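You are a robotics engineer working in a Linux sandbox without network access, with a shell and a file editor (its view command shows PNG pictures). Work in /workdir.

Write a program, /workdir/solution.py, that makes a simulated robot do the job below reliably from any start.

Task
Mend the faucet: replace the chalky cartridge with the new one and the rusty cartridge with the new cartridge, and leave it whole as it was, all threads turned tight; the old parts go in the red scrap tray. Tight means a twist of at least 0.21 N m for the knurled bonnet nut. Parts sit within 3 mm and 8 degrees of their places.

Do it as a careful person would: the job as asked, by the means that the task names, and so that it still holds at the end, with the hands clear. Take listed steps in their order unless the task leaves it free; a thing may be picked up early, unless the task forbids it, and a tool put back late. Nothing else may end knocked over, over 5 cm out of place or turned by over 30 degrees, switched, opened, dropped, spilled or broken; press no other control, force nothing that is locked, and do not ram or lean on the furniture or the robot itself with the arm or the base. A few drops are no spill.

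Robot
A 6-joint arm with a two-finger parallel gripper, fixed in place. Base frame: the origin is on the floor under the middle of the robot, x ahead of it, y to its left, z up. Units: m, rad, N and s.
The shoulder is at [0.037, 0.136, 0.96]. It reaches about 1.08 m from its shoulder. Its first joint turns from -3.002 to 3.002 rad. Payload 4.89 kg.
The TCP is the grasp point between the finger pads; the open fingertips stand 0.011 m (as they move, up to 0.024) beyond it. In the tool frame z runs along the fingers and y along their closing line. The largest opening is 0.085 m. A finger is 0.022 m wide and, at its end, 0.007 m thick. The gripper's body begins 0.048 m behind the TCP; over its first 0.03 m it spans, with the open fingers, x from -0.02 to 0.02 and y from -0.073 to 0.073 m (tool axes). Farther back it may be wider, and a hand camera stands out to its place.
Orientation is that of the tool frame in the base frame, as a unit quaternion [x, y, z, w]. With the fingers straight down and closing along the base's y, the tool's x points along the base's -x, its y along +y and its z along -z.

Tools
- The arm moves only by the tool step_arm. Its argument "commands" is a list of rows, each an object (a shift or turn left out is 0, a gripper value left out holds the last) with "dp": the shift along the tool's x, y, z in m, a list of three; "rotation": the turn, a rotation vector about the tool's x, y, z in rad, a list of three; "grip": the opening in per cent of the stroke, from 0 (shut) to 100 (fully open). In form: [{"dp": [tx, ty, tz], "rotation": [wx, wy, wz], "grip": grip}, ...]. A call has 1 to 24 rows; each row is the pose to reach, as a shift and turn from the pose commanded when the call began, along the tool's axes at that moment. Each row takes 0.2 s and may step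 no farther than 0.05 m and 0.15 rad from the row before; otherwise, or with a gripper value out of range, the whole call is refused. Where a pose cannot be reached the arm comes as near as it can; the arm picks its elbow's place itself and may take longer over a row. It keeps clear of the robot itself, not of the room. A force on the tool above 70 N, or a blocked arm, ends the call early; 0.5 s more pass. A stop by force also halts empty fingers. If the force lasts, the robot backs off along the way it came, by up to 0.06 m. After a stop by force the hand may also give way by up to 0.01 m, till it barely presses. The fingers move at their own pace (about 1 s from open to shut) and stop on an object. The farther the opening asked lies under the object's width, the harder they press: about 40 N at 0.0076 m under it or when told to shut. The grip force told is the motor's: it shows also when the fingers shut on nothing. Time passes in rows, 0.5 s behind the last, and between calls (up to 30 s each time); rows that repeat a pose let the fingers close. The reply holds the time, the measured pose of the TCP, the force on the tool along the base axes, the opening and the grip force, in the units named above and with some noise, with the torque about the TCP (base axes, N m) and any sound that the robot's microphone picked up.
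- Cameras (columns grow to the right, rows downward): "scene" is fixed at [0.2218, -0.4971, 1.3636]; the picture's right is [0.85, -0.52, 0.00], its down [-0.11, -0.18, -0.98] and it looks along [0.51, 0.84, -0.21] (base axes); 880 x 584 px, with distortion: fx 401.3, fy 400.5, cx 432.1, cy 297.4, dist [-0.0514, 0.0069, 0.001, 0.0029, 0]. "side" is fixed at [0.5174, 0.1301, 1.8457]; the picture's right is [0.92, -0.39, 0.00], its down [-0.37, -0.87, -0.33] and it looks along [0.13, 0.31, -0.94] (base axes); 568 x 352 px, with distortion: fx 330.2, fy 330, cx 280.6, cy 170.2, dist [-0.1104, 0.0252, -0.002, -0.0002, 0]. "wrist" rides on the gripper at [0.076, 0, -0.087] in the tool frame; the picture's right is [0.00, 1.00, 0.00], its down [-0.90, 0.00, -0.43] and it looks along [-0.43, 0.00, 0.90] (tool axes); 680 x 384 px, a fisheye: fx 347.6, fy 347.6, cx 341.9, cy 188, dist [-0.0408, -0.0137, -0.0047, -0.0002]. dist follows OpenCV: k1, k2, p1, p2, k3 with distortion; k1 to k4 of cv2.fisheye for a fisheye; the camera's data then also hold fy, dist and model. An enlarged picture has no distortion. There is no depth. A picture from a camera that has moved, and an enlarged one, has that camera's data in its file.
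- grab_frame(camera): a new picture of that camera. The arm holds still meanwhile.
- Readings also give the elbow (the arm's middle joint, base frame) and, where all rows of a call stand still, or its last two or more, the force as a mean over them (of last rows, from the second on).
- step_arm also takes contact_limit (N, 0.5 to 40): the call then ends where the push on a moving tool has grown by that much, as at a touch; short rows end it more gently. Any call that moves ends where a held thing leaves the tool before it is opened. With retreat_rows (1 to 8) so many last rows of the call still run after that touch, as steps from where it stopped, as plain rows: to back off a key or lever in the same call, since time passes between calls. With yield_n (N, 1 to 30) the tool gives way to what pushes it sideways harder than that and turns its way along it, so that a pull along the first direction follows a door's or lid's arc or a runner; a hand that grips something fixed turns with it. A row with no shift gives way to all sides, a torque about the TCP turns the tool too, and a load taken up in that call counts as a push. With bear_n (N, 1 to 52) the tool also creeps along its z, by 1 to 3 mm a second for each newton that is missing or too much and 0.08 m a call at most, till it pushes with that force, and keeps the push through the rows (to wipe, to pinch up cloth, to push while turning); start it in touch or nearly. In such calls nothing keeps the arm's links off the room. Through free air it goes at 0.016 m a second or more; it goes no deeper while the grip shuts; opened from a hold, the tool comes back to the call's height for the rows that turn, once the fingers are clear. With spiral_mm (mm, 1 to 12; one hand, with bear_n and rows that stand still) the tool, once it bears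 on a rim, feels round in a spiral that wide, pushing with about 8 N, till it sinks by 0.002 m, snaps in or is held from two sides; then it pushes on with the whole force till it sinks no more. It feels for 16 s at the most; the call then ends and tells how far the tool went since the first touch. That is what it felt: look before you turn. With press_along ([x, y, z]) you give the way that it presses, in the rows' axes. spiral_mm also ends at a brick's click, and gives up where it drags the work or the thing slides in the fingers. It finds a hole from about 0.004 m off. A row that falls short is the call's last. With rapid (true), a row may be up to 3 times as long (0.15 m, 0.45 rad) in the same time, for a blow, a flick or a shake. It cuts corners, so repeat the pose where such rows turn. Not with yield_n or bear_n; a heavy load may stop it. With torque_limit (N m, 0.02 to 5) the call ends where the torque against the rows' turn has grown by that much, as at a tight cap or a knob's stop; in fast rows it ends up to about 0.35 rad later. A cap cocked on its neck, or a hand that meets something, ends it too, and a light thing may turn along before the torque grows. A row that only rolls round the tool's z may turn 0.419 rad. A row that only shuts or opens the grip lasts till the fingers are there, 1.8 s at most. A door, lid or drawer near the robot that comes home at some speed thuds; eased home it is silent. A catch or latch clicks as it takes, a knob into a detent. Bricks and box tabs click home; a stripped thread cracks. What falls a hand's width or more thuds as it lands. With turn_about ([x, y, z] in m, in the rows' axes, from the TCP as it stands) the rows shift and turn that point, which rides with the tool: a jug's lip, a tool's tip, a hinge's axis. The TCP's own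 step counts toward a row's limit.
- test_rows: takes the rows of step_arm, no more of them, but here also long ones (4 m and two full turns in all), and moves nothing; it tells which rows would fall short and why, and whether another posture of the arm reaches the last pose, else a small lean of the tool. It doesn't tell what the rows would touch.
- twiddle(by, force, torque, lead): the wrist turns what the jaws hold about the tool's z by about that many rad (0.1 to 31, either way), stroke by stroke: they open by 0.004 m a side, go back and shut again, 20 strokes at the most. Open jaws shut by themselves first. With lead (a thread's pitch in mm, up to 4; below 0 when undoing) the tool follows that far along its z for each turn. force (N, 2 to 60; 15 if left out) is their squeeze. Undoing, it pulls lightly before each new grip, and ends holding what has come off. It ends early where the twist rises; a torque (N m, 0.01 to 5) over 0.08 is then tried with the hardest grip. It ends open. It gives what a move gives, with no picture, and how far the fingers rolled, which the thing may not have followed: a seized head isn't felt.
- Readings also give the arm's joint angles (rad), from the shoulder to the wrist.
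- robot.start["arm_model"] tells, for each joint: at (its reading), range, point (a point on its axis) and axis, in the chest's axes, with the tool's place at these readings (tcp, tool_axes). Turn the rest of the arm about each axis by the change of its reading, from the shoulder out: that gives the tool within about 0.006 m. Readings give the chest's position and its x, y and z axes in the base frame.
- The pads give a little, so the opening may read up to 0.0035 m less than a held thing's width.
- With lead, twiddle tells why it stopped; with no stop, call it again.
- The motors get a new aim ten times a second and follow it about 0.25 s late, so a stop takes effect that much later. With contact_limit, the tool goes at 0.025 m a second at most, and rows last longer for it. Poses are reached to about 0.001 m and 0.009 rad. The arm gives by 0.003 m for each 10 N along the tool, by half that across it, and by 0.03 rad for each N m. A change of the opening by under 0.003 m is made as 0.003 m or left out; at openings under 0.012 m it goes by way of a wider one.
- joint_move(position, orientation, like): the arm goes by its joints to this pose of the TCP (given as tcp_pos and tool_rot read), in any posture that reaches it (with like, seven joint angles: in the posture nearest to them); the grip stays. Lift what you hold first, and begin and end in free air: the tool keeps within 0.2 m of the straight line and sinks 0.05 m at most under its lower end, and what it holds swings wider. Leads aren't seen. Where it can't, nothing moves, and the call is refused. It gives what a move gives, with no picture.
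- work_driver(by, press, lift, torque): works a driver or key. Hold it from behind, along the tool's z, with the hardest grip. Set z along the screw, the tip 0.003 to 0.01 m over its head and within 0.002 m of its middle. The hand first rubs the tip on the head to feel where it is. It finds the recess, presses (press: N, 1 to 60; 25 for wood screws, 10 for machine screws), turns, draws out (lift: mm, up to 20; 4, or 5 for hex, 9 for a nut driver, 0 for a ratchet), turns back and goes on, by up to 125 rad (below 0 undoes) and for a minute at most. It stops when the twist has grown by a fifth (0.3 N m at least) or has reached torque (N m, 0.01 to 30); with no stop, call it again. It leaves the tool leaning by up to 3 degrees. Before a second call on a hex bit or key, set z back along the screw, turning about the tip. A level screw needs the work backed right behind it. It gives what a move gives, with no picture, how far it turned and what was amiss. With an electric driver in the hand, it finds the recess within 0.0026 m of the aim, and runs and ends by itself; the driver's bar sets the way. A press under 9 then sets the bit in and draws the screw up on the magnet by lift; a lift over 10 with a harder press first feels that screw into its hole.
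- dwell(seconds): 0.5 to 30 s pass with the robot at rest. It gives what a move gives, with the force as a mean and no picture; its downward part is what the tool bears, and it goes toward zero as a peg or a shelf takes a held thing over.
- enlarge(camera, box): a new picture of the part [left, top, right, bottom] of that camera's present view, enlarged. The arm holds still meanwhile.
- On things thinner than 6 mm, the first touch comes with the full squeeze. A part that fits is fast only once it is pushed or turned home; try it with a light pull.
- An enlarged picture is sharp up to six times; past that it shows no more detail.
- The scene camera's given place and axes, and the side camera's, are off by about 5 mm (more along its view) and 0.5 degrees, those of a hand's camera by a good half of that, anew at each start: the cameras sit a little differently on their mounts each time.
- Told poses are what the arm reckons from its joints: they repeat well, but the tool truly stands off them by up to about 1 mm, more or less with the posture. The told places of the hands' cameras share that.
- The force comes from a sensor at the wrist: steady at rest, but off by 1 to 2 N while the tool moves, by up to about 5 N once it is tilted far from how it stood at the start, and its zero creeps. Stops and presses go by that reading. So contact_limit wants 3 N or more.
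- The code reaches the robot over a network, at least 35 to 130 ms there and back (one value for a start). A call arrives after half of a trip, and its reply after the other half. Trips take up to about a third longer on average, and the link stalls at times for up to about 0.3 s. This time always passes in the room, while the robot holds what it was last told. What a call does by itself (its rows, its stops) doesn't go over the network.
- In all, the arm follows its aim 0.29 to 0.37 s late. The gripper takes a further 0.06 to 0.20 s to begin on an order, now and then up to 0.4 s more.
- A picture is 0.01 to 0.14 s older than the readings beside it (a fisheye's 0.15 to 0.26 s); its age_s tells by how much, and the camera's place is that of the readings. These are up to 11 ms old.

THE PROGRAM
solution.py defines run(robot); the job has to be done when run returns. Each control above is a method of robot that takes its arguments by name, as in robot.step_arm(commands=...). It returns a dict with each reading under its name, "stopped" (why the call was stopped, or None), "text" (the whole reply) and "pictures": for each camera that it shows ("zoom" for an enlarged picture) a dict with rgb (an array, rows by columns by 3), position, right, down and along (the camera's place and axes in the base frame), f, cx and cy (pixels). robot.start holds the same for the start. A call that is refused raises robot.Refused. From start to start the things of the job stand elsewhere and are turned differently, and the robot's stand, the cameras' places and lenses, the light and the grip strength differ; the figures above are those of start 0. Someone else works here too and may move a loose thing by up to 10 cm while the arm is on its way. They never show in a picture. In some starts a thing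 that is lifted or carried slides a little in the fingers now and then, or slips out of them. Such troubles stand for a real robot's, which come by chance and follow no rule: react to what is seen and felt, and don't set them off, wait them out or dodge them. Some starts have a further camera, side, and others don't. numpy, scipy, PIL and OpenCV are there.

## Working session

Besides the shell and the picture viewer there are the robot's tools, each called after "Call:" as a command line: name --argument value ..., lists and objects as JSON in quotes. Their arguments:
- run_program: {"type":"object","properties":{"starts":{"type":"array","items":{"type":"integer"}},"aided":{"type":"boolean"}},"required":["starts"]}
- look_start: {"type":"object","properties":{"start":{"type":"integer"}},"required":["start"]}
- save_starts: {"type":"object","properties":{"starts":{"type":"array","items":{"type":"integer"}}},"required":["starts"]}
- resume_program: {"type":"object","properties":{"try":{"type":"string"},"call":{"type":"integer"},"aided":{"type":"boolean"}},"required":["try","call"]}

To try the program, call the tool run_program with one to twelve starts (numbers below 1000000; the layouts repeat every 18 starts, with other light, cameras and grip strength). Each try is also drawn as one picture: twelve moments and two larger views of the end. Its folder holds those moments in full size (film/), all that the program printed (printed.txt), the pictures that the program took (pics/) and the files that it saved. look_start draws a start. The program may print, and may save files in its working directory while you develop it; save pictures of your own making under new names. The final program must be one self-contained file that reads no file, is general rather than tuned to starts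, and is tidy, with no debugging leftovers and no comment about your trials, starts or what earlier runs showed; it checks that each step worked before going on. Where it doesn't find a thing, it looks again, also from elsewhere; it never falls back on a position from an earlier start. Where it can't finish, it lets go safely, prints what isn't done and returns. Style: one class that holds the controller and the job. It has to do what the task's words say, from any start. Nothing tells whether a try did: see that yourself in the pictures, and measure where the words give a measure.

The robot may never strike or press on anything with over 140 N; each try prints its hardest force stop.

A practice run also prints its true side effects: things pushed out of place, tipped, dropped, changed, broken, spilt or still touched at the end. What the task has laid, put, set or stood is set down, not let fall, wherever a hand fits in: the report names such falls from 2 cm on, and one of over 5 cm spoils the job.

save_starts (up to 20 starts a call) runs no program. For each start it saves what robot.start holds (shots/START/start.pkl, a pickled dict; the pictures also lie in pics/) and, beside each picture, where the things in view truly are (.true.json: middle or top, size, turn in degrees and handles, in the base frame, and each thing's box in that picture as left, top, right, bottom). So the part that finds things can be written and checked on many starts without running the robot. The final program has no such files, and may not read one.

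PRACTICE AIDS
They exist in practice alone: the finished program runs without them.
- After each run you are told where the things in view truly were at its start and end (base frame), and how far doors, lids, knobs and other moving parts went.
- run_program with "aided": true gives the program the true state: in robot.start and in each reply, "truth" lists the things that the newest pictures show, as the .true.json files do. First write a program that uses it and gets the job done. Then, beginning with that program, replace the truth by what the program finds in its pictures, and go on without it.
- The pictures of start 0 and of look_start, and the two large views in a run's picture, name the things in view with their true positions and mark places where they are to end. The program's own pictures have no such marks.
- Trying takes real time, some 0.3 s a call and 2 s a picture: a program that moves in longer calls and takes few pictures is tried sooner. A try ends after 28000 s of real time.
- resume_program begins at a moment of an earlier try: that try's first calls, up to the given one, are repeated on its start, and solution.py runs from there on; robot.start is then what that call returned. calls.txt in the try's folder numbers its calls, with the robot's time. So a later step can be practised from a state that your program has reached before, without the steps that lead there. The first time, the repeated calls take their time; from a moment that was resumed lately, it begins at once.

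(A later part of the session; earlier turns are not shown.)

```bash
    def turnable_at(self, part, foot, axis):
        moved = Record(**{**vars(part), "foot": foot, "axis": axis})
        try:
            return self.turns_with(moved, self.plan_grasp(moved, True, self.relief(part))[1])
        except RuntimeError:
            return False

    def plan_placing(self, feet, axis, tool=None, wary=True, accept=None):
        """The first of these feet, with a heading, at which the hand is clear: foot, axis and tool."""
        part = self.held
        relief = self.relief(part, wary)
        turns = self.spin(np.arange(-12, 12)[:, None] * np.pi / 12 * UP)
        tools = turns @ self.align(np.zeros(3), axis, self.aim[1] if tool is None else tool)[1]
        axes = turns @ axis
        choices = []
        for rank, foot in enumerate(feet):
            shifts = (axis - axes) * part.height / 2
            places = foot + shifts - tools @ part.hold[0]
            usable = self.reaches(places + 0.03 * UP, tools)
            costs = 0.1 * np.abs(self.roll(places, tools) - self.roll(*self.aim)) + 0.004 * rank
            usable, costs = self.weigh_room(places, tools, part.width + 0.016, relief, usable, costs)
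            choices += [(costs[k], foot + shifts[k], axes[k], tools[k]) for k in np.flatnonzero(usable)]
        for _, foot, axis, tool in sorted(choices, key=lambda choice: choice[0])[:300]:
            if accept is None or accept(foot, axis):
                return foot, axis, tool
        raise RuntimeError(f"no room to put the {part.name}")

    def weigh_room(self, places, tools, width, relief, usable, costs):
        """Rule out the poses that touch something, and put a price on those that come near."""
        points = self.hand_points(places, tools, width)
        cramped = self.gap(points, ndimage.maximum_filter(relief, 7)) < 0.001
        return usable & (self.gap(points, relief) > 0.001), costs + 0.3 * cramped

    def free_spots(self, part, axis, levels):
        """Feet for a part on bare ground at these levels, the nearest and roomiest first."""
        relief = self.relief(part, wary=True)
        room = np.zeros(relief.shape)
        for level in levels:
            room += CELL * ndimage.distance_transform_edt(np.abs(relief - self.seat - level) < 0.001)
        need = part.radius + 0.004 if abs(axis[2]) > 0.7 else part.height / 2 + 0.012
        return self.rank_spots(part, axis, relief, room, need)

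    def tray_spots(self, part, axis, view):
        """Feet for a part on the red floor of the tray."""
        level = self.seat + TRAY_FLOOR
        red = self.to_grid(view, self.tone(view, "red") > 0.15, level)
        room = CELL * ndimage.distance_transform_edt(ndimage.binary_closing(red))
        if room.max() < 0.032:
            return []
        need = min(0.032 if abs(axis[2]) > 0.7 else 0.045, room.max())
        return self.rank_spots(part, axis, np.full(room.shape, level), np.minimum(room, need), need)

    def rank_spots(self, part, axis, ground, room, need):
        points = np.dstack([self.grid[..., :2], ground])
        costs = self.span(points - part.foot) - 2.0 * np.minimum(room, need + 0.03)
        cells = (room >= need) & (self.span(points - self.shoulder) < 0.92)
        if cells.sum() > 600:
            cells[1::2] = cells[:, 1::2] = False
        points = points[cells][np.argsort(costs[cells])][:900:3]
        return points - axis * [1, 1, 0] * part.height / 2 - self.lowest(part, axis) * UP

    def relief(self, without=None, wary=False):
        """The height of everything known over the grid; when wary, all that is not bare is clutter."""
        middle, along, back = self.frame()
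        right, behind = np.abs((self.grid - middle) @ along), np.abs((self.grid - middle) @ back)
        heights = np.full(right.shape, TABLE)
        if wary:
            heights[~self.bare()] += CLUTTER_HEIGHT - 0.002
        on_deck = (right < DECK_HALF_SIZE[0]) & (behind < DECK_HALF_SIZE[1])
        heights[on_deck] = DECK
        heights[(right < 0.026) & (behind < DECK_HALF_SIZE[1])] = DECK + 0.015
        heights[(right < 0.013) & (behind < DECK_HALF_SIZE[1])] = SPOUT
        for valve in self.valves:
            heights[self.span(self.grid - valve.foot) < 0.025] = 0.002
        heights += self.seat
        for part in self.parts:
            if part is not without and part is not self.held:
                line = part.axis[:2] * part.height
                offsets = (self.grid - part.foot)[..., :2]
                share = np.clip(offsets @ line / (line @ line + 1e-9), 0, 1)
                under = np.linalg.norm(offsets - share[..., None] * line, axis=-1) < part.radius
                heights[under] = np.maximum(heights[under], self.top(part))
        return ndimage.maximum_filter(heights, footprint=ndimage.generate_binary_structure(2, 1))

    def gap(self, points, relief):
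        """How far the lowest of each set of points stands over the relief."""
        cells = np.rint((points - self.grid[0, 0])[..., :2] / CELL).astype(int).clip(0, len(relief) - 1)
        return (points[..., 2] - relief[cells[..., 0], cells[..., 1]]).min(-1)

    def hand_points(self, places, tools, width):
        """Points that outline the fingers, the gripper, the camera and the wrist at each pose."""
        inner, tip = width / 2, self.tip_reach(width - 0.016)
        boxes = [(-0.011, 0.011, inner, inner + 0.008, -0.017, tip),
                 (-0.008, 0.008, inner, inner + 0.014, -0.02, tip - 0.008),
                 (-0.02, 0.02, inner, inner + 0.031, -0.05, -0.02),
                 (-0.02, 0.02, 0.0, 0.07, -0.1, -0.05),
                 (-0.038, 0.038, 0.0, 0.038, -0.2, -0.1),
                 (-0.055, -0.03, 0.0, 0.02, -0.12, -0.082),
                 (0.062, 0.098, 0.0, 0.016, -0.116, -0.082)]
        hull = []
        for box in boxes:
            ticks = [np.linspace(low, high, int((high - low) / 0.02) + 2) for low, high in zip(box[::2], box[1::2])]
            points = np.stack(np.meshgrid(*ticks), -1).reshape(-1, 3)
            hull += [points, points * [1, -1, 1]]
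        hand = places[:, None] + np.vstack(hull) @ np.swapaxes(tools, 1, 2)
        joints = np.stack(self.posture(places, tools[..., 2]).joints, 1)
        ball = np.array([[0, 0, -6.5], [5, 0, -4], [-5, 0, -4], [0, 5, -4], [0, -5, -4]]) / 100
        return np.hstack([hand, (joints[:, :, None] + ball).reshape(len(places), -1, 3)])

    def load(self):
        """Points that outline the held part, in the tool's axes."""
        part = self.held
        foot, axis = part.hold
        side = np.cross(axis, [0, 1, 0])
        ring = [np.zeros(3)] + [part.radius * (np.cos(a) * side + np.sin(a) * np.array([0, 1, 0]))
                                for a in np.arange(8) * np.pi / 4]
        return np.vstack([foot + height * axis + ring for height in np.linspace(0, part.height, 4)])

    # ------------------------------------------------------------------ the arm

    def read(self, reply):
        self.tcp = np.array(reply["tcp_pos"])
        self.tool = Rotation.from_quat(reply["tool_rot"]).as_matrix()
        self.force, self.torque = np.array(reply["wrist_force"]), np.array(reply["torque"])
        self.width = reply["gripper_width"]

    def send(self, poses, **options):
        """Run the poses as rows; tell why the arm stopped early, if it did."""
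        for first in range(0, len(poses), 24):
            start, axes = self.aim
            batch = poses[first:first + 24]
            rows = [{"dp": ((place - start) @ axes).tolist(),
                     "rotation": Rotation.from_matrix(axes.T @ tool).as_rotvec().tolist()} for place, tool in batch]
            reply = self.robot.step_arm(commands=rows, **options)
            self.read(reply)
            if reply["stopped"]:
                self.aim, self.rests = (self.tcp, self.tool), 0
                return reply["stopped"]
            self.aim = batch[-1]
        return None

    def push(self, place, tool, step=0.02, turn=0.135, **options):
        """A straight move that may meet something; tell why it stopped early, if it did."""
        return self.send(self.glide(self.aim, (place, tool), step, turn), **options)

    def move(self, place, tool, turn=0.135, shift=True):
        self.follow(self.glide(self.aim, (place, tool), 0.035, turn), shift)

    def follow(self, poses, shift=True):
        """Run poses through free air, and learn from the end where the arm is really aimed."""
        stopped = self.send(poses + poses[-1:] * 2)
        self.check_held()
        if stopped:
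            raise RuntimeError(f"the arm was stopped ({stopped})")
        if shift:
            self.rests += 1
            share = 1 / min(self.rests, 4)
            place, tool = self.aim
            error = Rotation.from_matrix(self.tool @ tool.T).as_rotvec()
            self.aim = place + share * (self.tcp - place), self.spin(share * error) @ tool

    def settle(self, place, tool):
        for _ in range(3):
            if np.linalg.norm(self.tcp - place) < 0.0006:
                return
            self.move(place, tool)

    def travel(self, place, tool):
        """Go up, across and down, no higher than it takes to clear everything."""
        start, start_tool = self.aim
        if self.grid is None:
            return self.move(place, tool)
        relief = self.relief(wary=self.span(place - start) > 0.03)
        for level in max(start[2], place[2]) + np.arange(0.0, 0.25, 0.015):
            first = self.within_reach(np.append(start[:2], level), start_tool[:, 2]), start_tool
            last = self.within_reach(np.append(place[:2], level), tool[:, 2]), tool
            places, tools = map(np.array, zip(*self.glide(first, last, 0.01, 0.1)))
            points = self.hand_points(places, tools, self.width)
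            if self.held is not None:
                points = np.hstack([points, places[:, None] + self.load() @ np.swapaxes(tools, 1, 2)])
            if self.gap(points, relief).min() > 0.014:
                break
        legs = (self.aim, first), (first, last), (last, (place, tool))
        self.follow([pose for leg in legs for pose in self.glide(*leg, 0.035, 0.135)])

    def press(self, free, force, tolerance=1.0):
        """Creep up or down until the hand pushes down with this force; free is the reading in the air."""
        for _ in range(6):
            missing = force - (self.force[2] - free)
            if abs(missing) < tolerance:
                return
            self.push(self.aim[0] - np.clip(missing / STIFFNESS, -0.004, 0.002) * UP, self.aim[1], step=0.001)

    def grip(self, width):
        for _ in range(3):
            self.read(self.robot.step_arm(commands=[{"grip": min(100.0, width / 0.085 * 100)}] * 2))
            if self.width > width - 0.004:
                return
        raise RuntimeError("the fingers do not open")

    def glide(self, start, end, step, turn):
        """Poses along a straight line, rolling the way that the wrist can."""
        rolls = self.roll(*start), self.roll(*end)

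        def poses(shares):
            z = self.unit(start[1][:, 2] + shares[:, None] * (end[1][:, 2] - start[1][:, 2]))
            places = start[0] + shares[:, None] * (end[0] - start[0])
            places[shares < 1] = self.within_reach(places, z, 0.003)[shares < 1]
            zero = self.posture(places, z).zero
            roll = np.interp(shares, (0, 1), rolls)[:, None]
            x = zero * np.cos(roll) + np.cross(z, zero) * np.sin(roll)
            return places, np.stack([x, np.cross(z, x), z], -1)

        shares = np.linspace(0, 1, 50)
        places, tools = poses(shares)
        turns = Rotation.from_matrix(np.swapaxes(tools[:-1], 1, 2) @ tools[1:]).magnitude()
        rows = np.maximum(np.linalg.norm(np.diff(places, axis=0), axis=1) / step, turns / turn) + 1e-9
        rows = np.append(0, np.cumsum(rows))
        return list(zip(*poses(np.interp(np.linspace(0, rows[-1], int(rows[-1]) + 2)[1:], rows, shares))))

    def posture(self, place, z):
        """The wrist's joints, the arm's stretch and the tool's x at zero roll, for a place and a z."""
        wrist = place - 0.242 * z
        across = self.flat(self.bearing(wrist) + np.arccos(0.134 / np.maximum(self.span(wrist - self.shoulder), 0.14)))
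        zero = self.unit(np.cross(across, z))
        bend = wrist + 0.1 * zero
        forearm = bend - 0.134 * across
        return Record(zero=zero, joints=(wrist, bend, forearm), skew=np.abs((across * z).sum(-1)),
                      stretch=np.linalg.norm(forearm - self.shoulder, axis=-1))

    def roll(self, place, tool):
        zero, x = self.posture(place, tool[..., 2]).zero, tool[..., 0]
        return np.arctan2((np.cross(zero, x) * tool[..., 2]).sum(-1), (zero * x).sum(-1))

    def reaches(self, place, tool):
        posture = self.posture(place, tool[..., 2])
        return (posture.stretch < REACH) & (posture.skew < 0.88) & (np.abs(self.roll(place, tool)) < STROKE)

    def within_reach(self, place, z, allowance=0.0):
        for _ in range(4):
            excess = np.maximum(self.posture(place, z).stretch - REACH - allowance, 0)
            place = place - excess[..., None] * self.flat(self.bearing(place))
        return place

    def turned_within_limit(self, place, tool, angle):
        """The tool turned about the vertical by this angle, or as near to it as the wrist allows."""
        angles = angle + np.array(sorted(np.arange(-0.5, 0.5, 0.01), key=abs))
        tools = self.spin(angles[:, None] * UP) @ tool
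        return tools[np.argmax(np.abs(self.roll(place, tools)) < ROLL_LIMIT)]

    @staticmethod
    def tip_reach(width):
        return 0.024 - 0.013 * (max(width, 0.0) / 0.085) ** 2.7

    # ------------------------------------------------------------------ finding things

    def spot_handles(self, hot, cold):
        """Look for the red and the blue cap of a faucet from where the hand is."""
        view = self.shoot()
        self.balance(view.rgb.reshape(-1, 3))
        eye = self.camera(view)[0]
        levels = eye[2] - 0.3 * 1.12 ** np.arange(8)
        for ray in self.blobs(hot, view)[:5]:
            if ray[2] < -0.3 and self.recognise(hot, self.meet(eye, ray, eye[2] - 0.4), levels, [UP]):
                for other in self.blobs(cold, view):
                    spot = self.meet(eye, other, self.top(hot))
                    near = abs(self.span(spot - hot.foot) - VALVE_SPACING) < 0.03
                    if near and self.recognise(cold, spot, [hot.foot[2]], [UP]):
                        return True
        return False

    def calibrate(self, hot, cold):
        """Measure the handles from all round, and with that how the camera sits on the hand."""
        self.grip(0.085)
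        self.mount = np.zeros(6)
        poses = {cold.name: [(0.0, 0.0, 0.11), (-2.2, 0.0, 0.08)],
                 hot.name: [(-2.3, 0.0, 0.08), (-0.8, 0.0, 0.17), (0.8, 0.0, 0.08), (2.3, 0.0, 0.08),
                            (0.0, -0.4, 0.1), (0.0, 0.4, 0.1)]}
        views = {}
        for handle in (cold, hot):
            views[handle.name] = []
            for turn, lean, distance in poses[handle.name]:
                tool = self.facing(self.bearing(handle.foot) + turn, lean)
                place = handle.foot + handle.height * UP - distance * tool[:, 2]
                self.travel(self.within_reach(place, tool[:, 2]), tool)
                views[handle.name].append(self.shoot(handle.foot + 0.05 * UP, 0.045))
                if len(views[handle.name]) == 1:
                    handle.foot = self.fit(handle, views[handle.name], handle.foot, UP, reach=0.012).foot
        for handle in (hot, cold):
            fit = self.fit(handle, views[handle.name], handle.foot, UP, reach=0.012, calibrate=handle is hot)
            if fit.quality < GOOD_FIT:
                raise RuntimeError(f"the {handle.name} is not where it was seen")
            handle.foot = fit.foot
            handle.lettering = self.lettering(handle, views[handle.name][0])
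        if abs(self.span(hot.foot - cold.foot) - VALVE_SPACING) > 0.003:
            raise RuntimeError("the handles do not belong together")

    def locate(self, part, turning=False):
        """Find a part, last from just before its grasp, and tell that grasp."""
        seen = False
        for _ in range(6):
            place, tool = self.plan_grasp(part, turning)
            hover = place - HOVER * tool[:, 2]
            if seen and np.linalg.norm(hover - self.tcp) < 0.012 and np.trace(tool.T @ self.tool) > 2.9:
                return place, tool
            self.grip(max(self.width, part.width + 0.016))
            self.travel(hover, tool)
            seen = self.track(part, self.shoot(self.middle(part), 0.5 * part.height + 0.02))
            if not seen:
                self.search(part)
        raise RuntimeError(f"cannot make out the {part.name}")

    def track(self, part, view):
        """Correct a part's pose from a near view; tell whether it is there."""
        tilt = FIXED if abs(part.axis[2]) > 0.999 else SPACE
        fit = self.fit(part, [view], part.foot, part.axis, tilt=tilt, reach=0.006)
        self.last_free = fit
        ground = fit.foot[2] + self.lowest(part, fit.axis)
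        for level in (self.seat + TABLE, self.seat + DECK, part.foot[2] + self.lowest(part, part.axis)):
            if abs(level - ground) < 0.003 and (part.known or level != part.foot[2]):
                foot = fit.foot + (level - ground) * UP
                settled = self.fit(part, [view], foot, fit.axis, shift=PLANE, tilt=tilt, reach=0.002)
                if settled.quality > fit.quality - 0.1:
                    fit = settled
                    break
        if fit.quality > GOOD_FIT:
            part.foot, part.axis, part.known = fit.foot, fit.axis, True
        return fit.quality > GOOD_FIT

    def sight_valve(self, valve, empty=True):
        """Measure the bare valve, or the one with only its cartridge in it."""
        views = []
        for turn in (-1.2, 1.2):
            self.travel(valve.foot + 0.11 * UP, self.facing(self.bearing(valve.foot) + turn))
            views.append(self.shoot(valve.foot + 0.02 * UP, 0.035))
        fit = self.fit(valve, views, valve.foot, UP, shift=PLANE, reach=0.004)
        if fit.quality < 0.4:
            raise RuntimeError(f"cannot make out the {valve.name}")
        self.centre(valve, fit)
        valve.sighted = True

    def centre(self, valve, reference):
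        """Put a valve, with all that is on it, on the axis of something just measured."""
        for part in [part for part in self.parts if self.rides(part, valve)]:
            part.foot = np.append(reference.foot[:2], part.foot[2])

    def search(self, part):
        """Look for a part from above, first where it was last, then all over the work place."""
        middle, along, back = self.frame()
        places = [self.middle(part) - 0.05 * back] + [
            middle + right * along + behind * back
            for behind in (-0.08, 0.12, -0.25) for right in (-0.25, 0.05, 0.35)]
        others = [other for other in self.parts if other is not part and other.colour == part.colour]
        for place in places:
            view = self.overview(place)
            eye = self.camera(view)[0]
            spots = []
            for ray in self.blobs(part, view):
                offset = self.meet(eye, ray, self.seat + 0.01) - middle
                on_deck = abs(offset @ along) < DECK_HALF_SIZE[0] and abs(offset @ back) < DECK_HALF_SIZE[1]
                level = self.seat + (DECK if on_deck else TABLE)
                spot = self.meet(eye, ray, level + 0.02)
                if ray[2] < -0.5 and self.span(spot - self.shoulder) < 1.1:
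                    spots.append((self.span(spot - self.middle(part)), spot, level))
            for _, spot, level in sorted(spots, key=lambda entry: entry[0])[:6]:
                if self.recognise(part, spot, [level], self.resting_axes(part), others):
                    part.known = False
                    return
        raise RuntimeError(f"cannot find the {part.name}")

    def recognise(self, part, spot, levels, axes, others=()):
        """Try these resting poses on an enlarged view of a spot; tell whether the part is there."""
        view = self.shoot(spot, 0.06)
        eye = self.camera(view)[0]
        shrink = 5
        mask = np.clip(self.tone(view, part.colour)[::shrink, ::shrink] / part.strength - 0.5, 0, 1)
        rays = self.rays(view, shrink * np.dstack(np.indices(mask.shape)[::-1]).astype(float))
        sight = self.unit(spot - eye)
        off_sight = np.linalg.norm(self.unit(rays) - sight, axis=-1) * np.linalg.norm(spot - eye)
        guesses = []
        for level in levels:
            for axis in axes:
                height = level - self.lowest(part, axis) + axis[2] * part.height / 2
                anchor = self.meet(eye, rays[len(mask) // 2, mask.shape[1] // 2], height) - axis * part.height / 2
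                body = self.trace(part, anchor, axis, eye, rays.reshape(-1, 3))[0].reshape(mask.shape) == PAINT
                rim = ndimage.binary_dilation(body, iterations=4) & ~body
                kernel = body / max(body.sum(), 1) - rim / max(rim.sum(), 1)
                scores = np.where(off_sight < 0.04, cv2.filter2D(mask.astype(float), -1, kernel), -1)
                best = np.unravel_index(scores.argmax(), scores.shape)
                guesses.append((scores[best], self.meet(eye, rays[best], height) - axis * part.height / 2, axis))
        guesses.sort(key=lambda guess: -guess[0])
        fits = [self.fit(part, [view], foot, axis, tilt=FIXED if abs(axis[2]) > 0.999 else SPACE, alone=True)
                for score, foot, axis in guesses[:4] if score > 0.3]
        fits = [fit for fit in fits if all(
            np.linalg.norm(fit.foot + fit.axis * part.height / 2 - self.middle(other)) > 0.018 for other in others)]
        best = max(fits, key=lambda fit: fit.quality, default=None)
        self.last_recognised = best
        if best is None or best.quality < GOOD_FIT:
            return False
        part.foot, part.axis = best.foot, best.axis
        return True

    def blobs(self, part, view):
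        """Rays to the small patches of a part's colour, the most distinct first."""
        mask = (self.tone(view, part.colour) > part.strength).astype(np.float32)
        scores = cv2.GaussianBlur(mask, (0, 0), 5) - 1.5 * cv2.GaussianBlur(mask, (0, 0), 22)
        rows, columns = np.nonzero((scores == ndimage.maximum_filter(scores, 25)) & (scores > 0.22))
        order = np.argsort(-scores[rows, columns])
        return self.unit(self.rays(view, np.column_stack([columns, rows])[order].astype(float)))

    def overview(self, place):
        """A wide view from high over a place; it also adds to the map of the bare table."""
        tool = self.facing(self.bearing(place), -0.2)
        self.travel(self.within_reach(np.append(place[:2], self.seat + 0.25), tool[:, 2]), tool)
        if self.held is None:
            self.grip(0.085)
        view = self.shoot()
        light = np.log(cv2.GaussianBlur(view.rgb.astype(np.float32), (0, 0), 1.5) + 25)
        slope = np.hypot(*np.gradient(light, axis=(0, 1))).max(-1)
        plain = (slope < 0.012) & (np.ptp(light - np.log(self.cast), axis=-1) < 0.15)
        self.smooth |= self.to_grid(view, ndimage.binary_erosion(plain, iterations=2), self.seat + TABLE)
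        return view

    def map_table(self, valve=None):
        """Map the bare table anew round a valve, or round the whole faucet."""
        middle, along, back = self.frame()
        self.smooth[:] = False
        for right in (-0.2, 0.1):
            view = self.overview(middle + right * along)
        pixels = np.rint(self.project(view, self.grid[self.bare()] + TABLE * UP)).astype(int)
        pixels = pixels[((pixels >= 0) & (pixels < view.rgb.shape[1::-1])).all(1)]
        self.balance(view.rgb[pixels[:, 1], pixels[:, 0]])
        if valve is not None:
            valve.mapped = True

    def bare(self):
        """The smooth cells that hang together with the table just behind the faucet."""
        middle, along, back = self.frame()
        right, behind = (self.grid - middle) @ along, (self.grid - middle) @ back
        off_deck = (np.abs(right) > DECK_HALF_SIZE[0]) | (np.abs(behind) > DECK_HALF_SIZE[1])
        labels, _ = ndimage.label(ndimage.binary_opening(self.smooth & off_deck))
        votes = np.bincount(labels[(np.abs(right) < 0.2) & (np.abs(behind - 0.15) < 0.05)], minlength=2)
        return labels == 1 + votes[1:].argmax()

    def to_grid(self, view, mask, level):
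        """Lay a picture's mask on the grid at this level; what the hand hides is left out."""
        points = np.dstack([self.grid[..., :2], np.full(self.grid.shape[:2], level)]).reshape(-1, 3)
        shown = self.sample(mask.astype(np.float32), self.project(view, points)) > 0.5
        return (shown & ~self.behind_fingers(view, points)).reshape(self.grid.shape[:2])

    def lettering(self, handle, view):
        """The word on a handle's cap, sampled in rings from the base's x on."""
        axes = self.swing(UP, handle.axis)
        rings = np.linspace(0.001, 0.01, 19)[:, None, None] * self.flat(np.radians(np.arange(360))) @ axes.T
        pixels = self.project(view, handle.foot + handle.height * handle.axis + rings)
        tones = np.nan_to_num(self.sample(self.tone(view, handle.colour), pixels))
        return tones - tones.mean(1, keepdims=True)

    def cap_turn(self, handle, view):
        """By how much a handle is turned from the way it first stood."""
        now = self.lettering(handle, view)
        return np.radians(np.argmax([(np.roll(handle.lettering, k, 1) * now).sum() for k in range(360)]))

    # ------------------------------------------------------------------ pictures and fitting

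    def shoot(self, point=None, radius=None):
        """A picture of the hand camera: all of it, or enlarged round a point."""
        if point is None:
            return self.make_view(self.robot.grab_frame(camera="wrist")["pictures"]["wrist"])
        as_at_start = self.lens.tcp + self.lens.tool @ ((point - self.tcp) @ self.tool)
        size = np.array(self.lens.rgb.shape[1::-1])
        distance = np.linalg.norm(as_at_start - self.lens.told[0])
        half = int(np.clip(self.lens.focal[0] * radius / distance, 57, size[1] / 2))
        centre = np.clip(self.project(self.lens, as_at_start), half, size - half).astype(int)
        box = [*(centre - half).tolist(), *(centre + half).tolist()]
        return self.make_view(self.robot.enlarge(camera="wrist", box=box)["pictures"]["zoom"])

    def make_view(self, picture):
        axes = np.column_stack([picture["right"], picture["down"], picture["along"]])
        return Record(rgb=picture["rgb"], told=(np.array(picture["position"]), Rotation.from_matrix(axes).as_matrix()),
                      focal=np.array([picture["f"], picture.get("fy", picture["f"])]),
                      centre=np.array([picture["cx"], picture["cy"]]),
                      bend=[*picture["dist"][::-1], 1] if picture.get("model") == "fisheye" else None,
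                      tcp=self.tcp, tool=self.tool, width=self.width, tones={})

    def camera(self, view):
        place, axes = view.told
        return place + axes @ self.mount[:3], axes @ self.spin(self.mount[3:])

    def project(self, view, points):
        place, axes = self.camera(view)
        local = (points - place) @ axes
        if view.bend is None:
            return local[..., :2] / np.maximum(local[..., 2:], 1e-6) * view.focal + view.centre
        off = np.linalg.norm(local[..., :2], axis=-1, keepdims=True) + 1e-12
        angle = np.arctan2(off, local[..., 2:])
        bent = np.where(angle < 1.1, angle * np.polyval(view.bend, angle ** 2), 10.0)
        return local[..., :2] / off * bent * view.focal + view.centre

    def rays(self, view, pixels):
        plane = (pixels - view.centre) / view.focal
        if view.bend is not None:
            angle = bent = np.linalg.norm(plane, axis=-1, keepdims=True) + 1e-12
            for _ in range(6):
                angle = np.minimum(bent / np.polyval(view.bend, angle ** 2), 1.3)
            plane = plane / bent * np.tan(angle)
        return np.concatenate([plane, np.ones_like(plane[..., :1])], axis=-1) @ self.camera(view)[1].T

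    def balance(self, colours):
        """Take the camera's colour cast from pixels that are mostly grey."""
        colours = colours[(colours.max(1) < 250) & (colours.min(1) > 50)].astype(float)
        if len(colours) > 100:
            self.cast = np.median(colours / colours.mean(1, keepdims=True), axis=0)

    def tone(self, view, colour):
        """How red, blue or brassy each pixel is, whatever the light."""
        if colour not in view.tones:
            rgb = cv2.GaussianBlur((view.rgb / self.cast).astype(np.float32), (0, 0), 0.8 if view.bend else 1.5)
            r, g, b = np.moveaxis(rgb, 2, 0)
            grey = (r + g + b) / 3
            tones = {"red": np.minimum(r - g, r - b) - 0.5 * np.abs(g - b),
                     "blue": np.minimum(b - r, 2 * (b - g)),
                     "brass": np.minimum(r - b, 2 * (g - b))}
            view.tones[colour] = tones[colour] / (grey + 0.25 * np.percentile(grey, 85))
        return view.tones[colour]

    @staticmethod
    def sample(image, pixels):
        return ndimage.map_coordinates(image, [pixels[..., 1], pixels[..., 0]], order=1, cval=np.nan)

    @staticmethod
    def trace(part, foot, axis, eye, rays):
        """The surface that each ray meets first (HOLE for none), and at what multiple of the ray."""
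        low, high, radius, surface = np.array(part.shape).T
        height, climb = (eye - foot) @ axis, (rays @ axis)[:, None] + 1e-12
        start, across = eye - foot - height * axis, rays - climb * axis
        a, b = (across ** 2).sum(1)[:, None] + 1e-18, (across @ start)[:, None]
        square = b * b - a * (start @ start - radius ** 2)
        root = np.sqrt(np.maximum(square, 0))
        ends = (low - height) / climb, (high - height) / climb
        enter = np.maximum((-b - root) / a, np.minimum(*ends))
        leave = np.minimum((-b + root) / a, np.maximum(*ends))
        enter[(square < 0) | (enter > leave)] = np.inf
        solid = enter.copy()
        for hole in 2 * np.flatnonzero(surface == HOLE).tolist():
            inside = (solid > enter[:, [hole]] - 1e-9) & (solid < leave[:, [hole]])
            solid = np.where(inside, leave[:, [hole]], solid)
        solid[(solid > leave - 1e-9) | (surface == HOLE)] = np.inf
        depth = solid.min(1)
        return np.where(np.isfinite(depth), surface[solid.argmin(1)], HOLE), depth

    def behind_fingers(self, view, points):
        eye = (self.camera(view)[0] - view.tcp) @ view.tool
        sights = (points - view.tcp) @ view.tool - eye + 1e-12
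        inner, tip = view.width / 2 - 0.0007, self.tip_reach(view.width) + 0.002
        hidden = np.zeros(len(points), bool)
        for box in ([[-0.0125, inner, -0.02], [0.0125, inner + 0.016, tip]],
                    [[-0.021, inner, -0.08], [0.021, inner + 0.04, tip - 0.04]]):
            for side in (1, -1):
                ends = ((np.array(box) * [1, side, 1])[:, None] - eye) / sights
                hidden |= ends.min(0).max(1) < np.minimum(ends.max(0).min(1), 1.0)
        return hidden

    def outline(self, view, part, foot, axis, alone):
        """Points, pixels and outward normals of the visible border of a part's colour."""
        eye = self.camera(view)[0]
        toward = eye - foot - (eye - foot) @ axis * axis + 1e-9
        near = self.unit(toward)
        side = np.cross(axis, near)
        points, tangents = [], []
        for low, high, radius, _ in part.shape:
            angles = np.linspace(0, 2 * np.pi, int(radius * 6000), endpoint=False)[:, None]
            for height in (low, high) if high - low > 3e-4 else (high,):
                points.append(foot + height * axis + radius * (np.cos(angles) * near + np.sin(angles) * side))
                tangents.append(np.cos(angles) * side - np.sin(angles) * near)
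            graze = min(radius / np.linalg.norm(toward), 1.0)
            heights = np.arange(low + 0.0007, high, 0.001)[:, None]
            for sign in (1, -1):
                points.append(foot + heights * axis + radius * (graze * near + sign * np.sqrt(1 - graze ** 2) * side))
                tangents.append(axis + 0 * heights)
        points, tangents = np.vstack(points), np.vstack(tangents)
        pixels = self.project(view, points)
        normals = self.unit((self.project(view, points + 1e-4 * tangents) - pixels)[:, ::-1] * [1, -1])
        ahead, behind = (self.trace(part, foot, axis, eye, self.rays(view, pixels + sign * normals))[0] == PAINT
                         for sign in (0.4, -0.4))
        normals[ahead] *= -1
        keep = (ahead != behind) & ~self.behind_fingers(view, points)
        for other in () if alone or part is self.held else self.parts:
            if other is not part and self.span(other.foot - foot) < 0.06:
                keep &= self.trace(other, other.foot, other.axis, eye, points - eye)[1] > 0.999
        return points[keep], pixels[keep], normals[keep]

    def edges(self, view, part, foot, axis, reach, alone):
        """For each outline point: the way across the edge, how far the picture's edge lies off, its weight."""
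        points, pixels, normals = self.outline(view, part, foot, axis, alone)
        slopes = np.column_stack([((self.project(view, points + nudge) - pixels) * normals).sum(1)
                                  for nudge in 1e-5 * SPACE]) / 1e-5
        scales = np.linalg.norm(slopes, axis=1, keepdims=True)
        steps = np.linspace(-reach, reach, 41)
        spread = np.maximum(1.0, reach / 12 * scales)
        inner, outer = (self.sample(self.tone(view, part.colour),
                                    pixels[:, None] + (steps * scales + sign * spread)[..., None] * normals[:, None])
                        for sign in (-1, 1))
        seen = np.isfinite(inner + outer).all(1)
        drops = (inner - outer)[seen]
        best = np.clip((drops * (1 - 0.6 * (steps / reach) ** 2)).argmax(1), 1, 39)
        before, peak, after = (drops[np.arange(len(drops)), best + k] for k in (-1, 0, 1))
        finer = np.clip((before - after) / np.minimum(2 * (before - 2 * peak + after), -1e-9), -1, 1)
        weights = np.clip(peak / min(0.08, 0.5 * part.strength) - 0.15, 0, 1)
        return points[seen], (slopes / scales)[seen], steps[best] + finer * reach / 20, weights

    def fit(self, part, views, foot, axis, shift=SPACE, tilt=FIXED, reach=0.005, calibrate=False, alone=False):
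        """Draw a part's outline onto the colour edges; the quality is the share of it that then lies on one."""
        for reach in np.geomspace(reach, 0.0008, 7):
            middle = foot + axis * part.height / 2
            rows, offsets, weights = [], [], []
            for view in views:
                points, across, offset, weight = self.edges(view, part, foot, axis, reach, alone)
                row = [across @ shift.T, 25 * np.cross(points - middle, across) @ tilt.T]
                if calibrate:
                    eye, axes = self.camera(view)
                    row += [-across @ axes, -2 * np.cross(points - eye, across) @ axes]
                rows.append(np.hstack(row))
                offsets.append(offset)
                weights.append(weight)
            rows, offsets, weights = np.vstack(rows), np.concatenate(offsets), np.concatenate(weights)
            if len(rows) < 25:
                return Record(foot=foot, axis=axis, quality=0.0)
            step = np.zeros(rows.shape[1])
            for spread in reach * np.array([1.0, 0.5, 0.3, 0.2]):
                weighted = rows.T * weights / (1 + ((offsets - rows @ step) / spread) ** 2) ** 2
                step = np.linalg.solve(weighted @ rows + 0.02 * np.eye(len(step)), weighted @ offsets)
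            moves, turns, mount = np.split(step, [len(shift), len(shift) + len(tilt)])
            axis = self.spin(25 * turns @ tilt) @ axis
            foot = middle + moves @ shift - axis * part.height / 2
            if calibrate:
                self.mount = self.mount + mount * [1, 1, 1, 2, 2, 2]
        return Record(foot=foot, axis=axis, quality=np.mean(weights * (np.abs(offsets - rows @ step) < 0.0004)))

    # ------------------------------------------------------------------ geometry

    @staticmethod
    def make_part(kind, name, colour, strength, foot=None):
        return Record(**kind, name=name, colour=colour, strength=strength, foot=foot, axis=UP, known=True)

    def frame(self):
        """The faucet's middle at the height of the seat, the way from hot to cold, and the way to its back."""
        hot, cold = (valve.foot for valve in self.valves)
        middle, along = (hot + cold) / 2, self.unit((cold - hot) * [1, 1, 0])
        back = np.cross(UP, along)
        return middle, along, back * np.sign(back @ (middle - self.shoulder))

    def rides(self, part, valve):
        return part.axis[2] > 0.94 and self.span(self.middle(part) - valve.foot) < 0.007

    @staticmethod
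    def upright(part):
        return part.axis[2] > 0.9

    @staticmethod
    def middle(part):
        return part.foot + part.axis * part.height / 2

    def top(self, part):
        return part.foot[2] - self.lowest(part, -part.axis)

    @staticmethod
    def lowest(part, axis):
        """The height of a part's lowest point over its foot."""
        return min(min(low * axis[2], high * axis[2]) - radius * np.hypot(*axis[:2])
                   for low, high, radius, _ in part.shape)

    def resting_axes(self, part):
        return [UP, -UP] + [self.resting_axis(part, self.flat(k * np.pi / 12)) for k in range(24)]

    def resting_axis(self, part, axis):
        """The nearest axis with which a part rests on level ground."""
        if abs(axis[2]) > 0.7:
            return np.sign(axis[2]) * UP
        return self.unit(self.unit(axis * [1, 1, 0]) + part.lying * UP)

    def bearing(self, place):
        return np.arctan2((place - self.shoulder)[..., 1], (place - self.shoulder)[..., 0])

    @staticmethod
    def facing(heading, lean=0.0):
        """The tool pointing down, its camera looking toward the heading and its fingers leaning that way."""
        return Rotation.from_euler("ZY", [heading, -lean]).as_matrix() @ np.diag([-1.0, 1.0, -1.0])

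    @classmethod
    def swing(cls, start, end):
        """The least rotation from one direction to another."""
        normal = np.cross(start, end)
        return cls.spin(cls.unit(normal) * np.arctan2(np.linalg.norm(normal), start @ end))

    @staticmethod
    def spin(vector):
        return Rotation.from_rotvec(vector).as_matrix()

    @staticmethod
    def meet(eye, ray, level):
        return eye + ray * (level - eye[2]) / min(ray[2], -1e-6)

    @staticmethod
    def flat(angle):
        return np.stack([np.cos(angle), np.sin(angle), np.zeros_like(angle)], -1)

    @staticmethod
    def span(vector):
        return np.linalg.norm(vector[..., :2], axis=-1)

    @staticmethod
    def unit(vector):
        return vector / (np.linalg.norm(vector, axis=-1, keepdims=True) + 1e-15)


def run(robot):
    FaucetJob(robot).run()
E
cat > tail.py <<'E'


# ===== development instrumentation =====
import pickle as _pk, functools as _ft, time as _tm
np.set_printoptions(precision=4, suppress=True, linewidth=220)
class _Proxy:
    def __init__(s, robot, out):
        s._r = robot; s.start = robot.start; s.Refused = robot.Refused; s.log = []; s.out = out; s.n = 0; s.t = 0; s.truth = {}; s.limit = globals().get('LIMIT', 10**9)
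    def __getattr__(s, name):
        f = getattr(s._r, name)
        def call(**kw):
            s.n += 1
            if s.n > s.limit: raise KeyboardInterrupt
            try: o = f(**kw)
            except s.Refused as e:
                s.log.append((name, kw, str(e))); s.out(f'  [{s.n}] REFUSED {e}'); raise
            r = dict(o)
            if r.get('pictures'): r['pictures'] = {k: {a: b for a, b in v.items() if a != 'rgb'} for k, v in r['pictures'].items()}
            s.log.append((name, kw, r)); s.t = o.get('time_s', s.t)
            if 'truth' in o and o.get('pictures'): s.truth = o['truth']
            if name == 'step_arm':
                opt = {k: v for k, v in kw.items() if k != 'commands'}; c = kw['commands']
                s.out(f"  [{s.n}] t{s.t:.0f} {len(c)}r {'g%.0f' % c[0]['grip'] if 'grip' in c[0] else ''}{opt or ''} p{o['tcp_pos']} q6 {o['joint angles'][-1]} F{o['wrist_force']} Tz{o['torque'][2]} w{o['gripper_width']} {(o['stopped'] or '')[:110]} {o.get('heard') or ''}")
            else: s.out(f"  [{s.n}] {name} {kw.get('box', '')}")
            return o
        return call
def _instrument(job, px, out):
    def terr(part, foot=None, axis=None):
        foot = part.foot if foot is None else foot; axis = part.axis if axis is None else axis
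        m = foot + axis * part.height / 2; key = part.name.split()[-1]
        c = [np.array(t['centre']) - m for t in px.truth if key in t['name'] and 'centre' in t and 'union' not in t['name'] and 'holder' not in t['name']]
        return f'err{(-min(c, key=np.linalg.norm) * 1e3).round(1)}' if c else ''
    def wrap(name, after=None, before=None):
        f = getattr(job, name)
        @_ft.wraps(f)
        def g(*a, **k):
            if before: out(f'{name} {before(*a, **k)}')
            r = f(*a, **k)
            if after: out(f'{name}: {after(r, *a, **k)}')
            return r
        setattr(job, name, g)
    for n in ('take_off_handle', 'take_off_nut', 'scrap_cartridge', 'fit_cartridge', 'fit_nut', 'fit_handle', 'tighten', 'unscrew', 'press_home'):
        wrap(n, before=lambda v: f'== {v.name} call {px.n}')
    for n in ('search', 'turn_up', 'pick'): wrap(n, before=lambda p, *a, **k: f'{p.name} {p.foot} {p.axis}')
    wrap('fit', after=lambda r, p, v, *a, **k: f'[{px.n}] {p.name} q{r.quality:.2f} {r.foot} {r.axis} {terr(p, r.foot, r.axis)}')
    wrap('calibrate', after=lambda r, h, c: f'mount {job.mount * 1e3} cast {job.cast}')
    wrap('measure_hold', after=lambda r: f'{job.held.name} hold {job.held.hold[0] * 1e3} {job.held.hold[1]}')
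    wrap('plan_placing', after=lambda r, *a, **k: f'{r[0]} {r[1]} z{r[2][:, 2]} x{r[2][:, 0]}')
    wrap('cap_turn', after=lambda r, *a: f'{np.degrees(r)}')
    wrap('centre', before=lambda v, r: f'{v.name} moves {(r.foot - v.foot)[:2] * 1e3}')
def run(robot):
    lines = []; px = _Proxy(robot, lines.append); job = FaucetJob(px); _instrument(job, px, lines.append)
    import builtins
    def say(*a): builtins.print(f'[{px.n}]', *a); lines.append('PRINT ' + ' '.join(map(str, a)))
    globals()['print'] = say
    try:
        if 'scenario' in globals(): scenario(job, px)
        else: job.run()
    except KeyboardInterrupt: say('call limit')
    except Exception:
        import traceback; say(traceback.format_exc()[-900:])
    finally:
        open('log.txt', 'w').write('\n'.join(lines))
        st = dict(robot.start); st['pictures'] = {'wrist': st['pictures']['wrist']}
        _pk.dump((st, px.log), open('replies.pkl', 'wb'))
E
cat > mk.sh <<'E'
#!/bin/bash
# mk.sh [extra.py ...] : builds the instrumented solution; mk.sh clean : the final one
cd /workdir
if [ "$1" = clean ]; then cp dev/main.py solution.py; else cat dev/main.py dev/tail.py "$@" > solution.py; fi
python3 -m py_compile solution.py && rm -rf __pycache__
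E
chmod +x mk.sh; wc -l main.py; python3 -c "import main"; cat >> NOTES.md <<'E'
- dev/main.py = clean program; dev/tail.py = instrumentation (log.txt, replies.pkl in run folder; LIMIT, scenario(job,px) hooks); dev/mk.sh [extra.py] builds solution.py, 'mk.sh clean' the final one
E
head -5 ../runs/014_start0/calls.txt; ls ../runs/014_start0/pics
```

```text
/dev/vda        252G  2.1G   80G   3% /
1249 main.py
1 2.7 s step_arm
2 4.0 s step_arm
3 4.1 s enlarge
4 7.8 s step_arm
5 9.2 s step_arm
000_scene.json
000_scene.png
000_side.json
000_side.png
000_wrist.json
000_wrist.png
003_zoom.json
003_zoom.png
007_zoom.json
007_zoom.png
011_zoom.json
011_zoom.png
014_zoom.json
014_zoom.png
```

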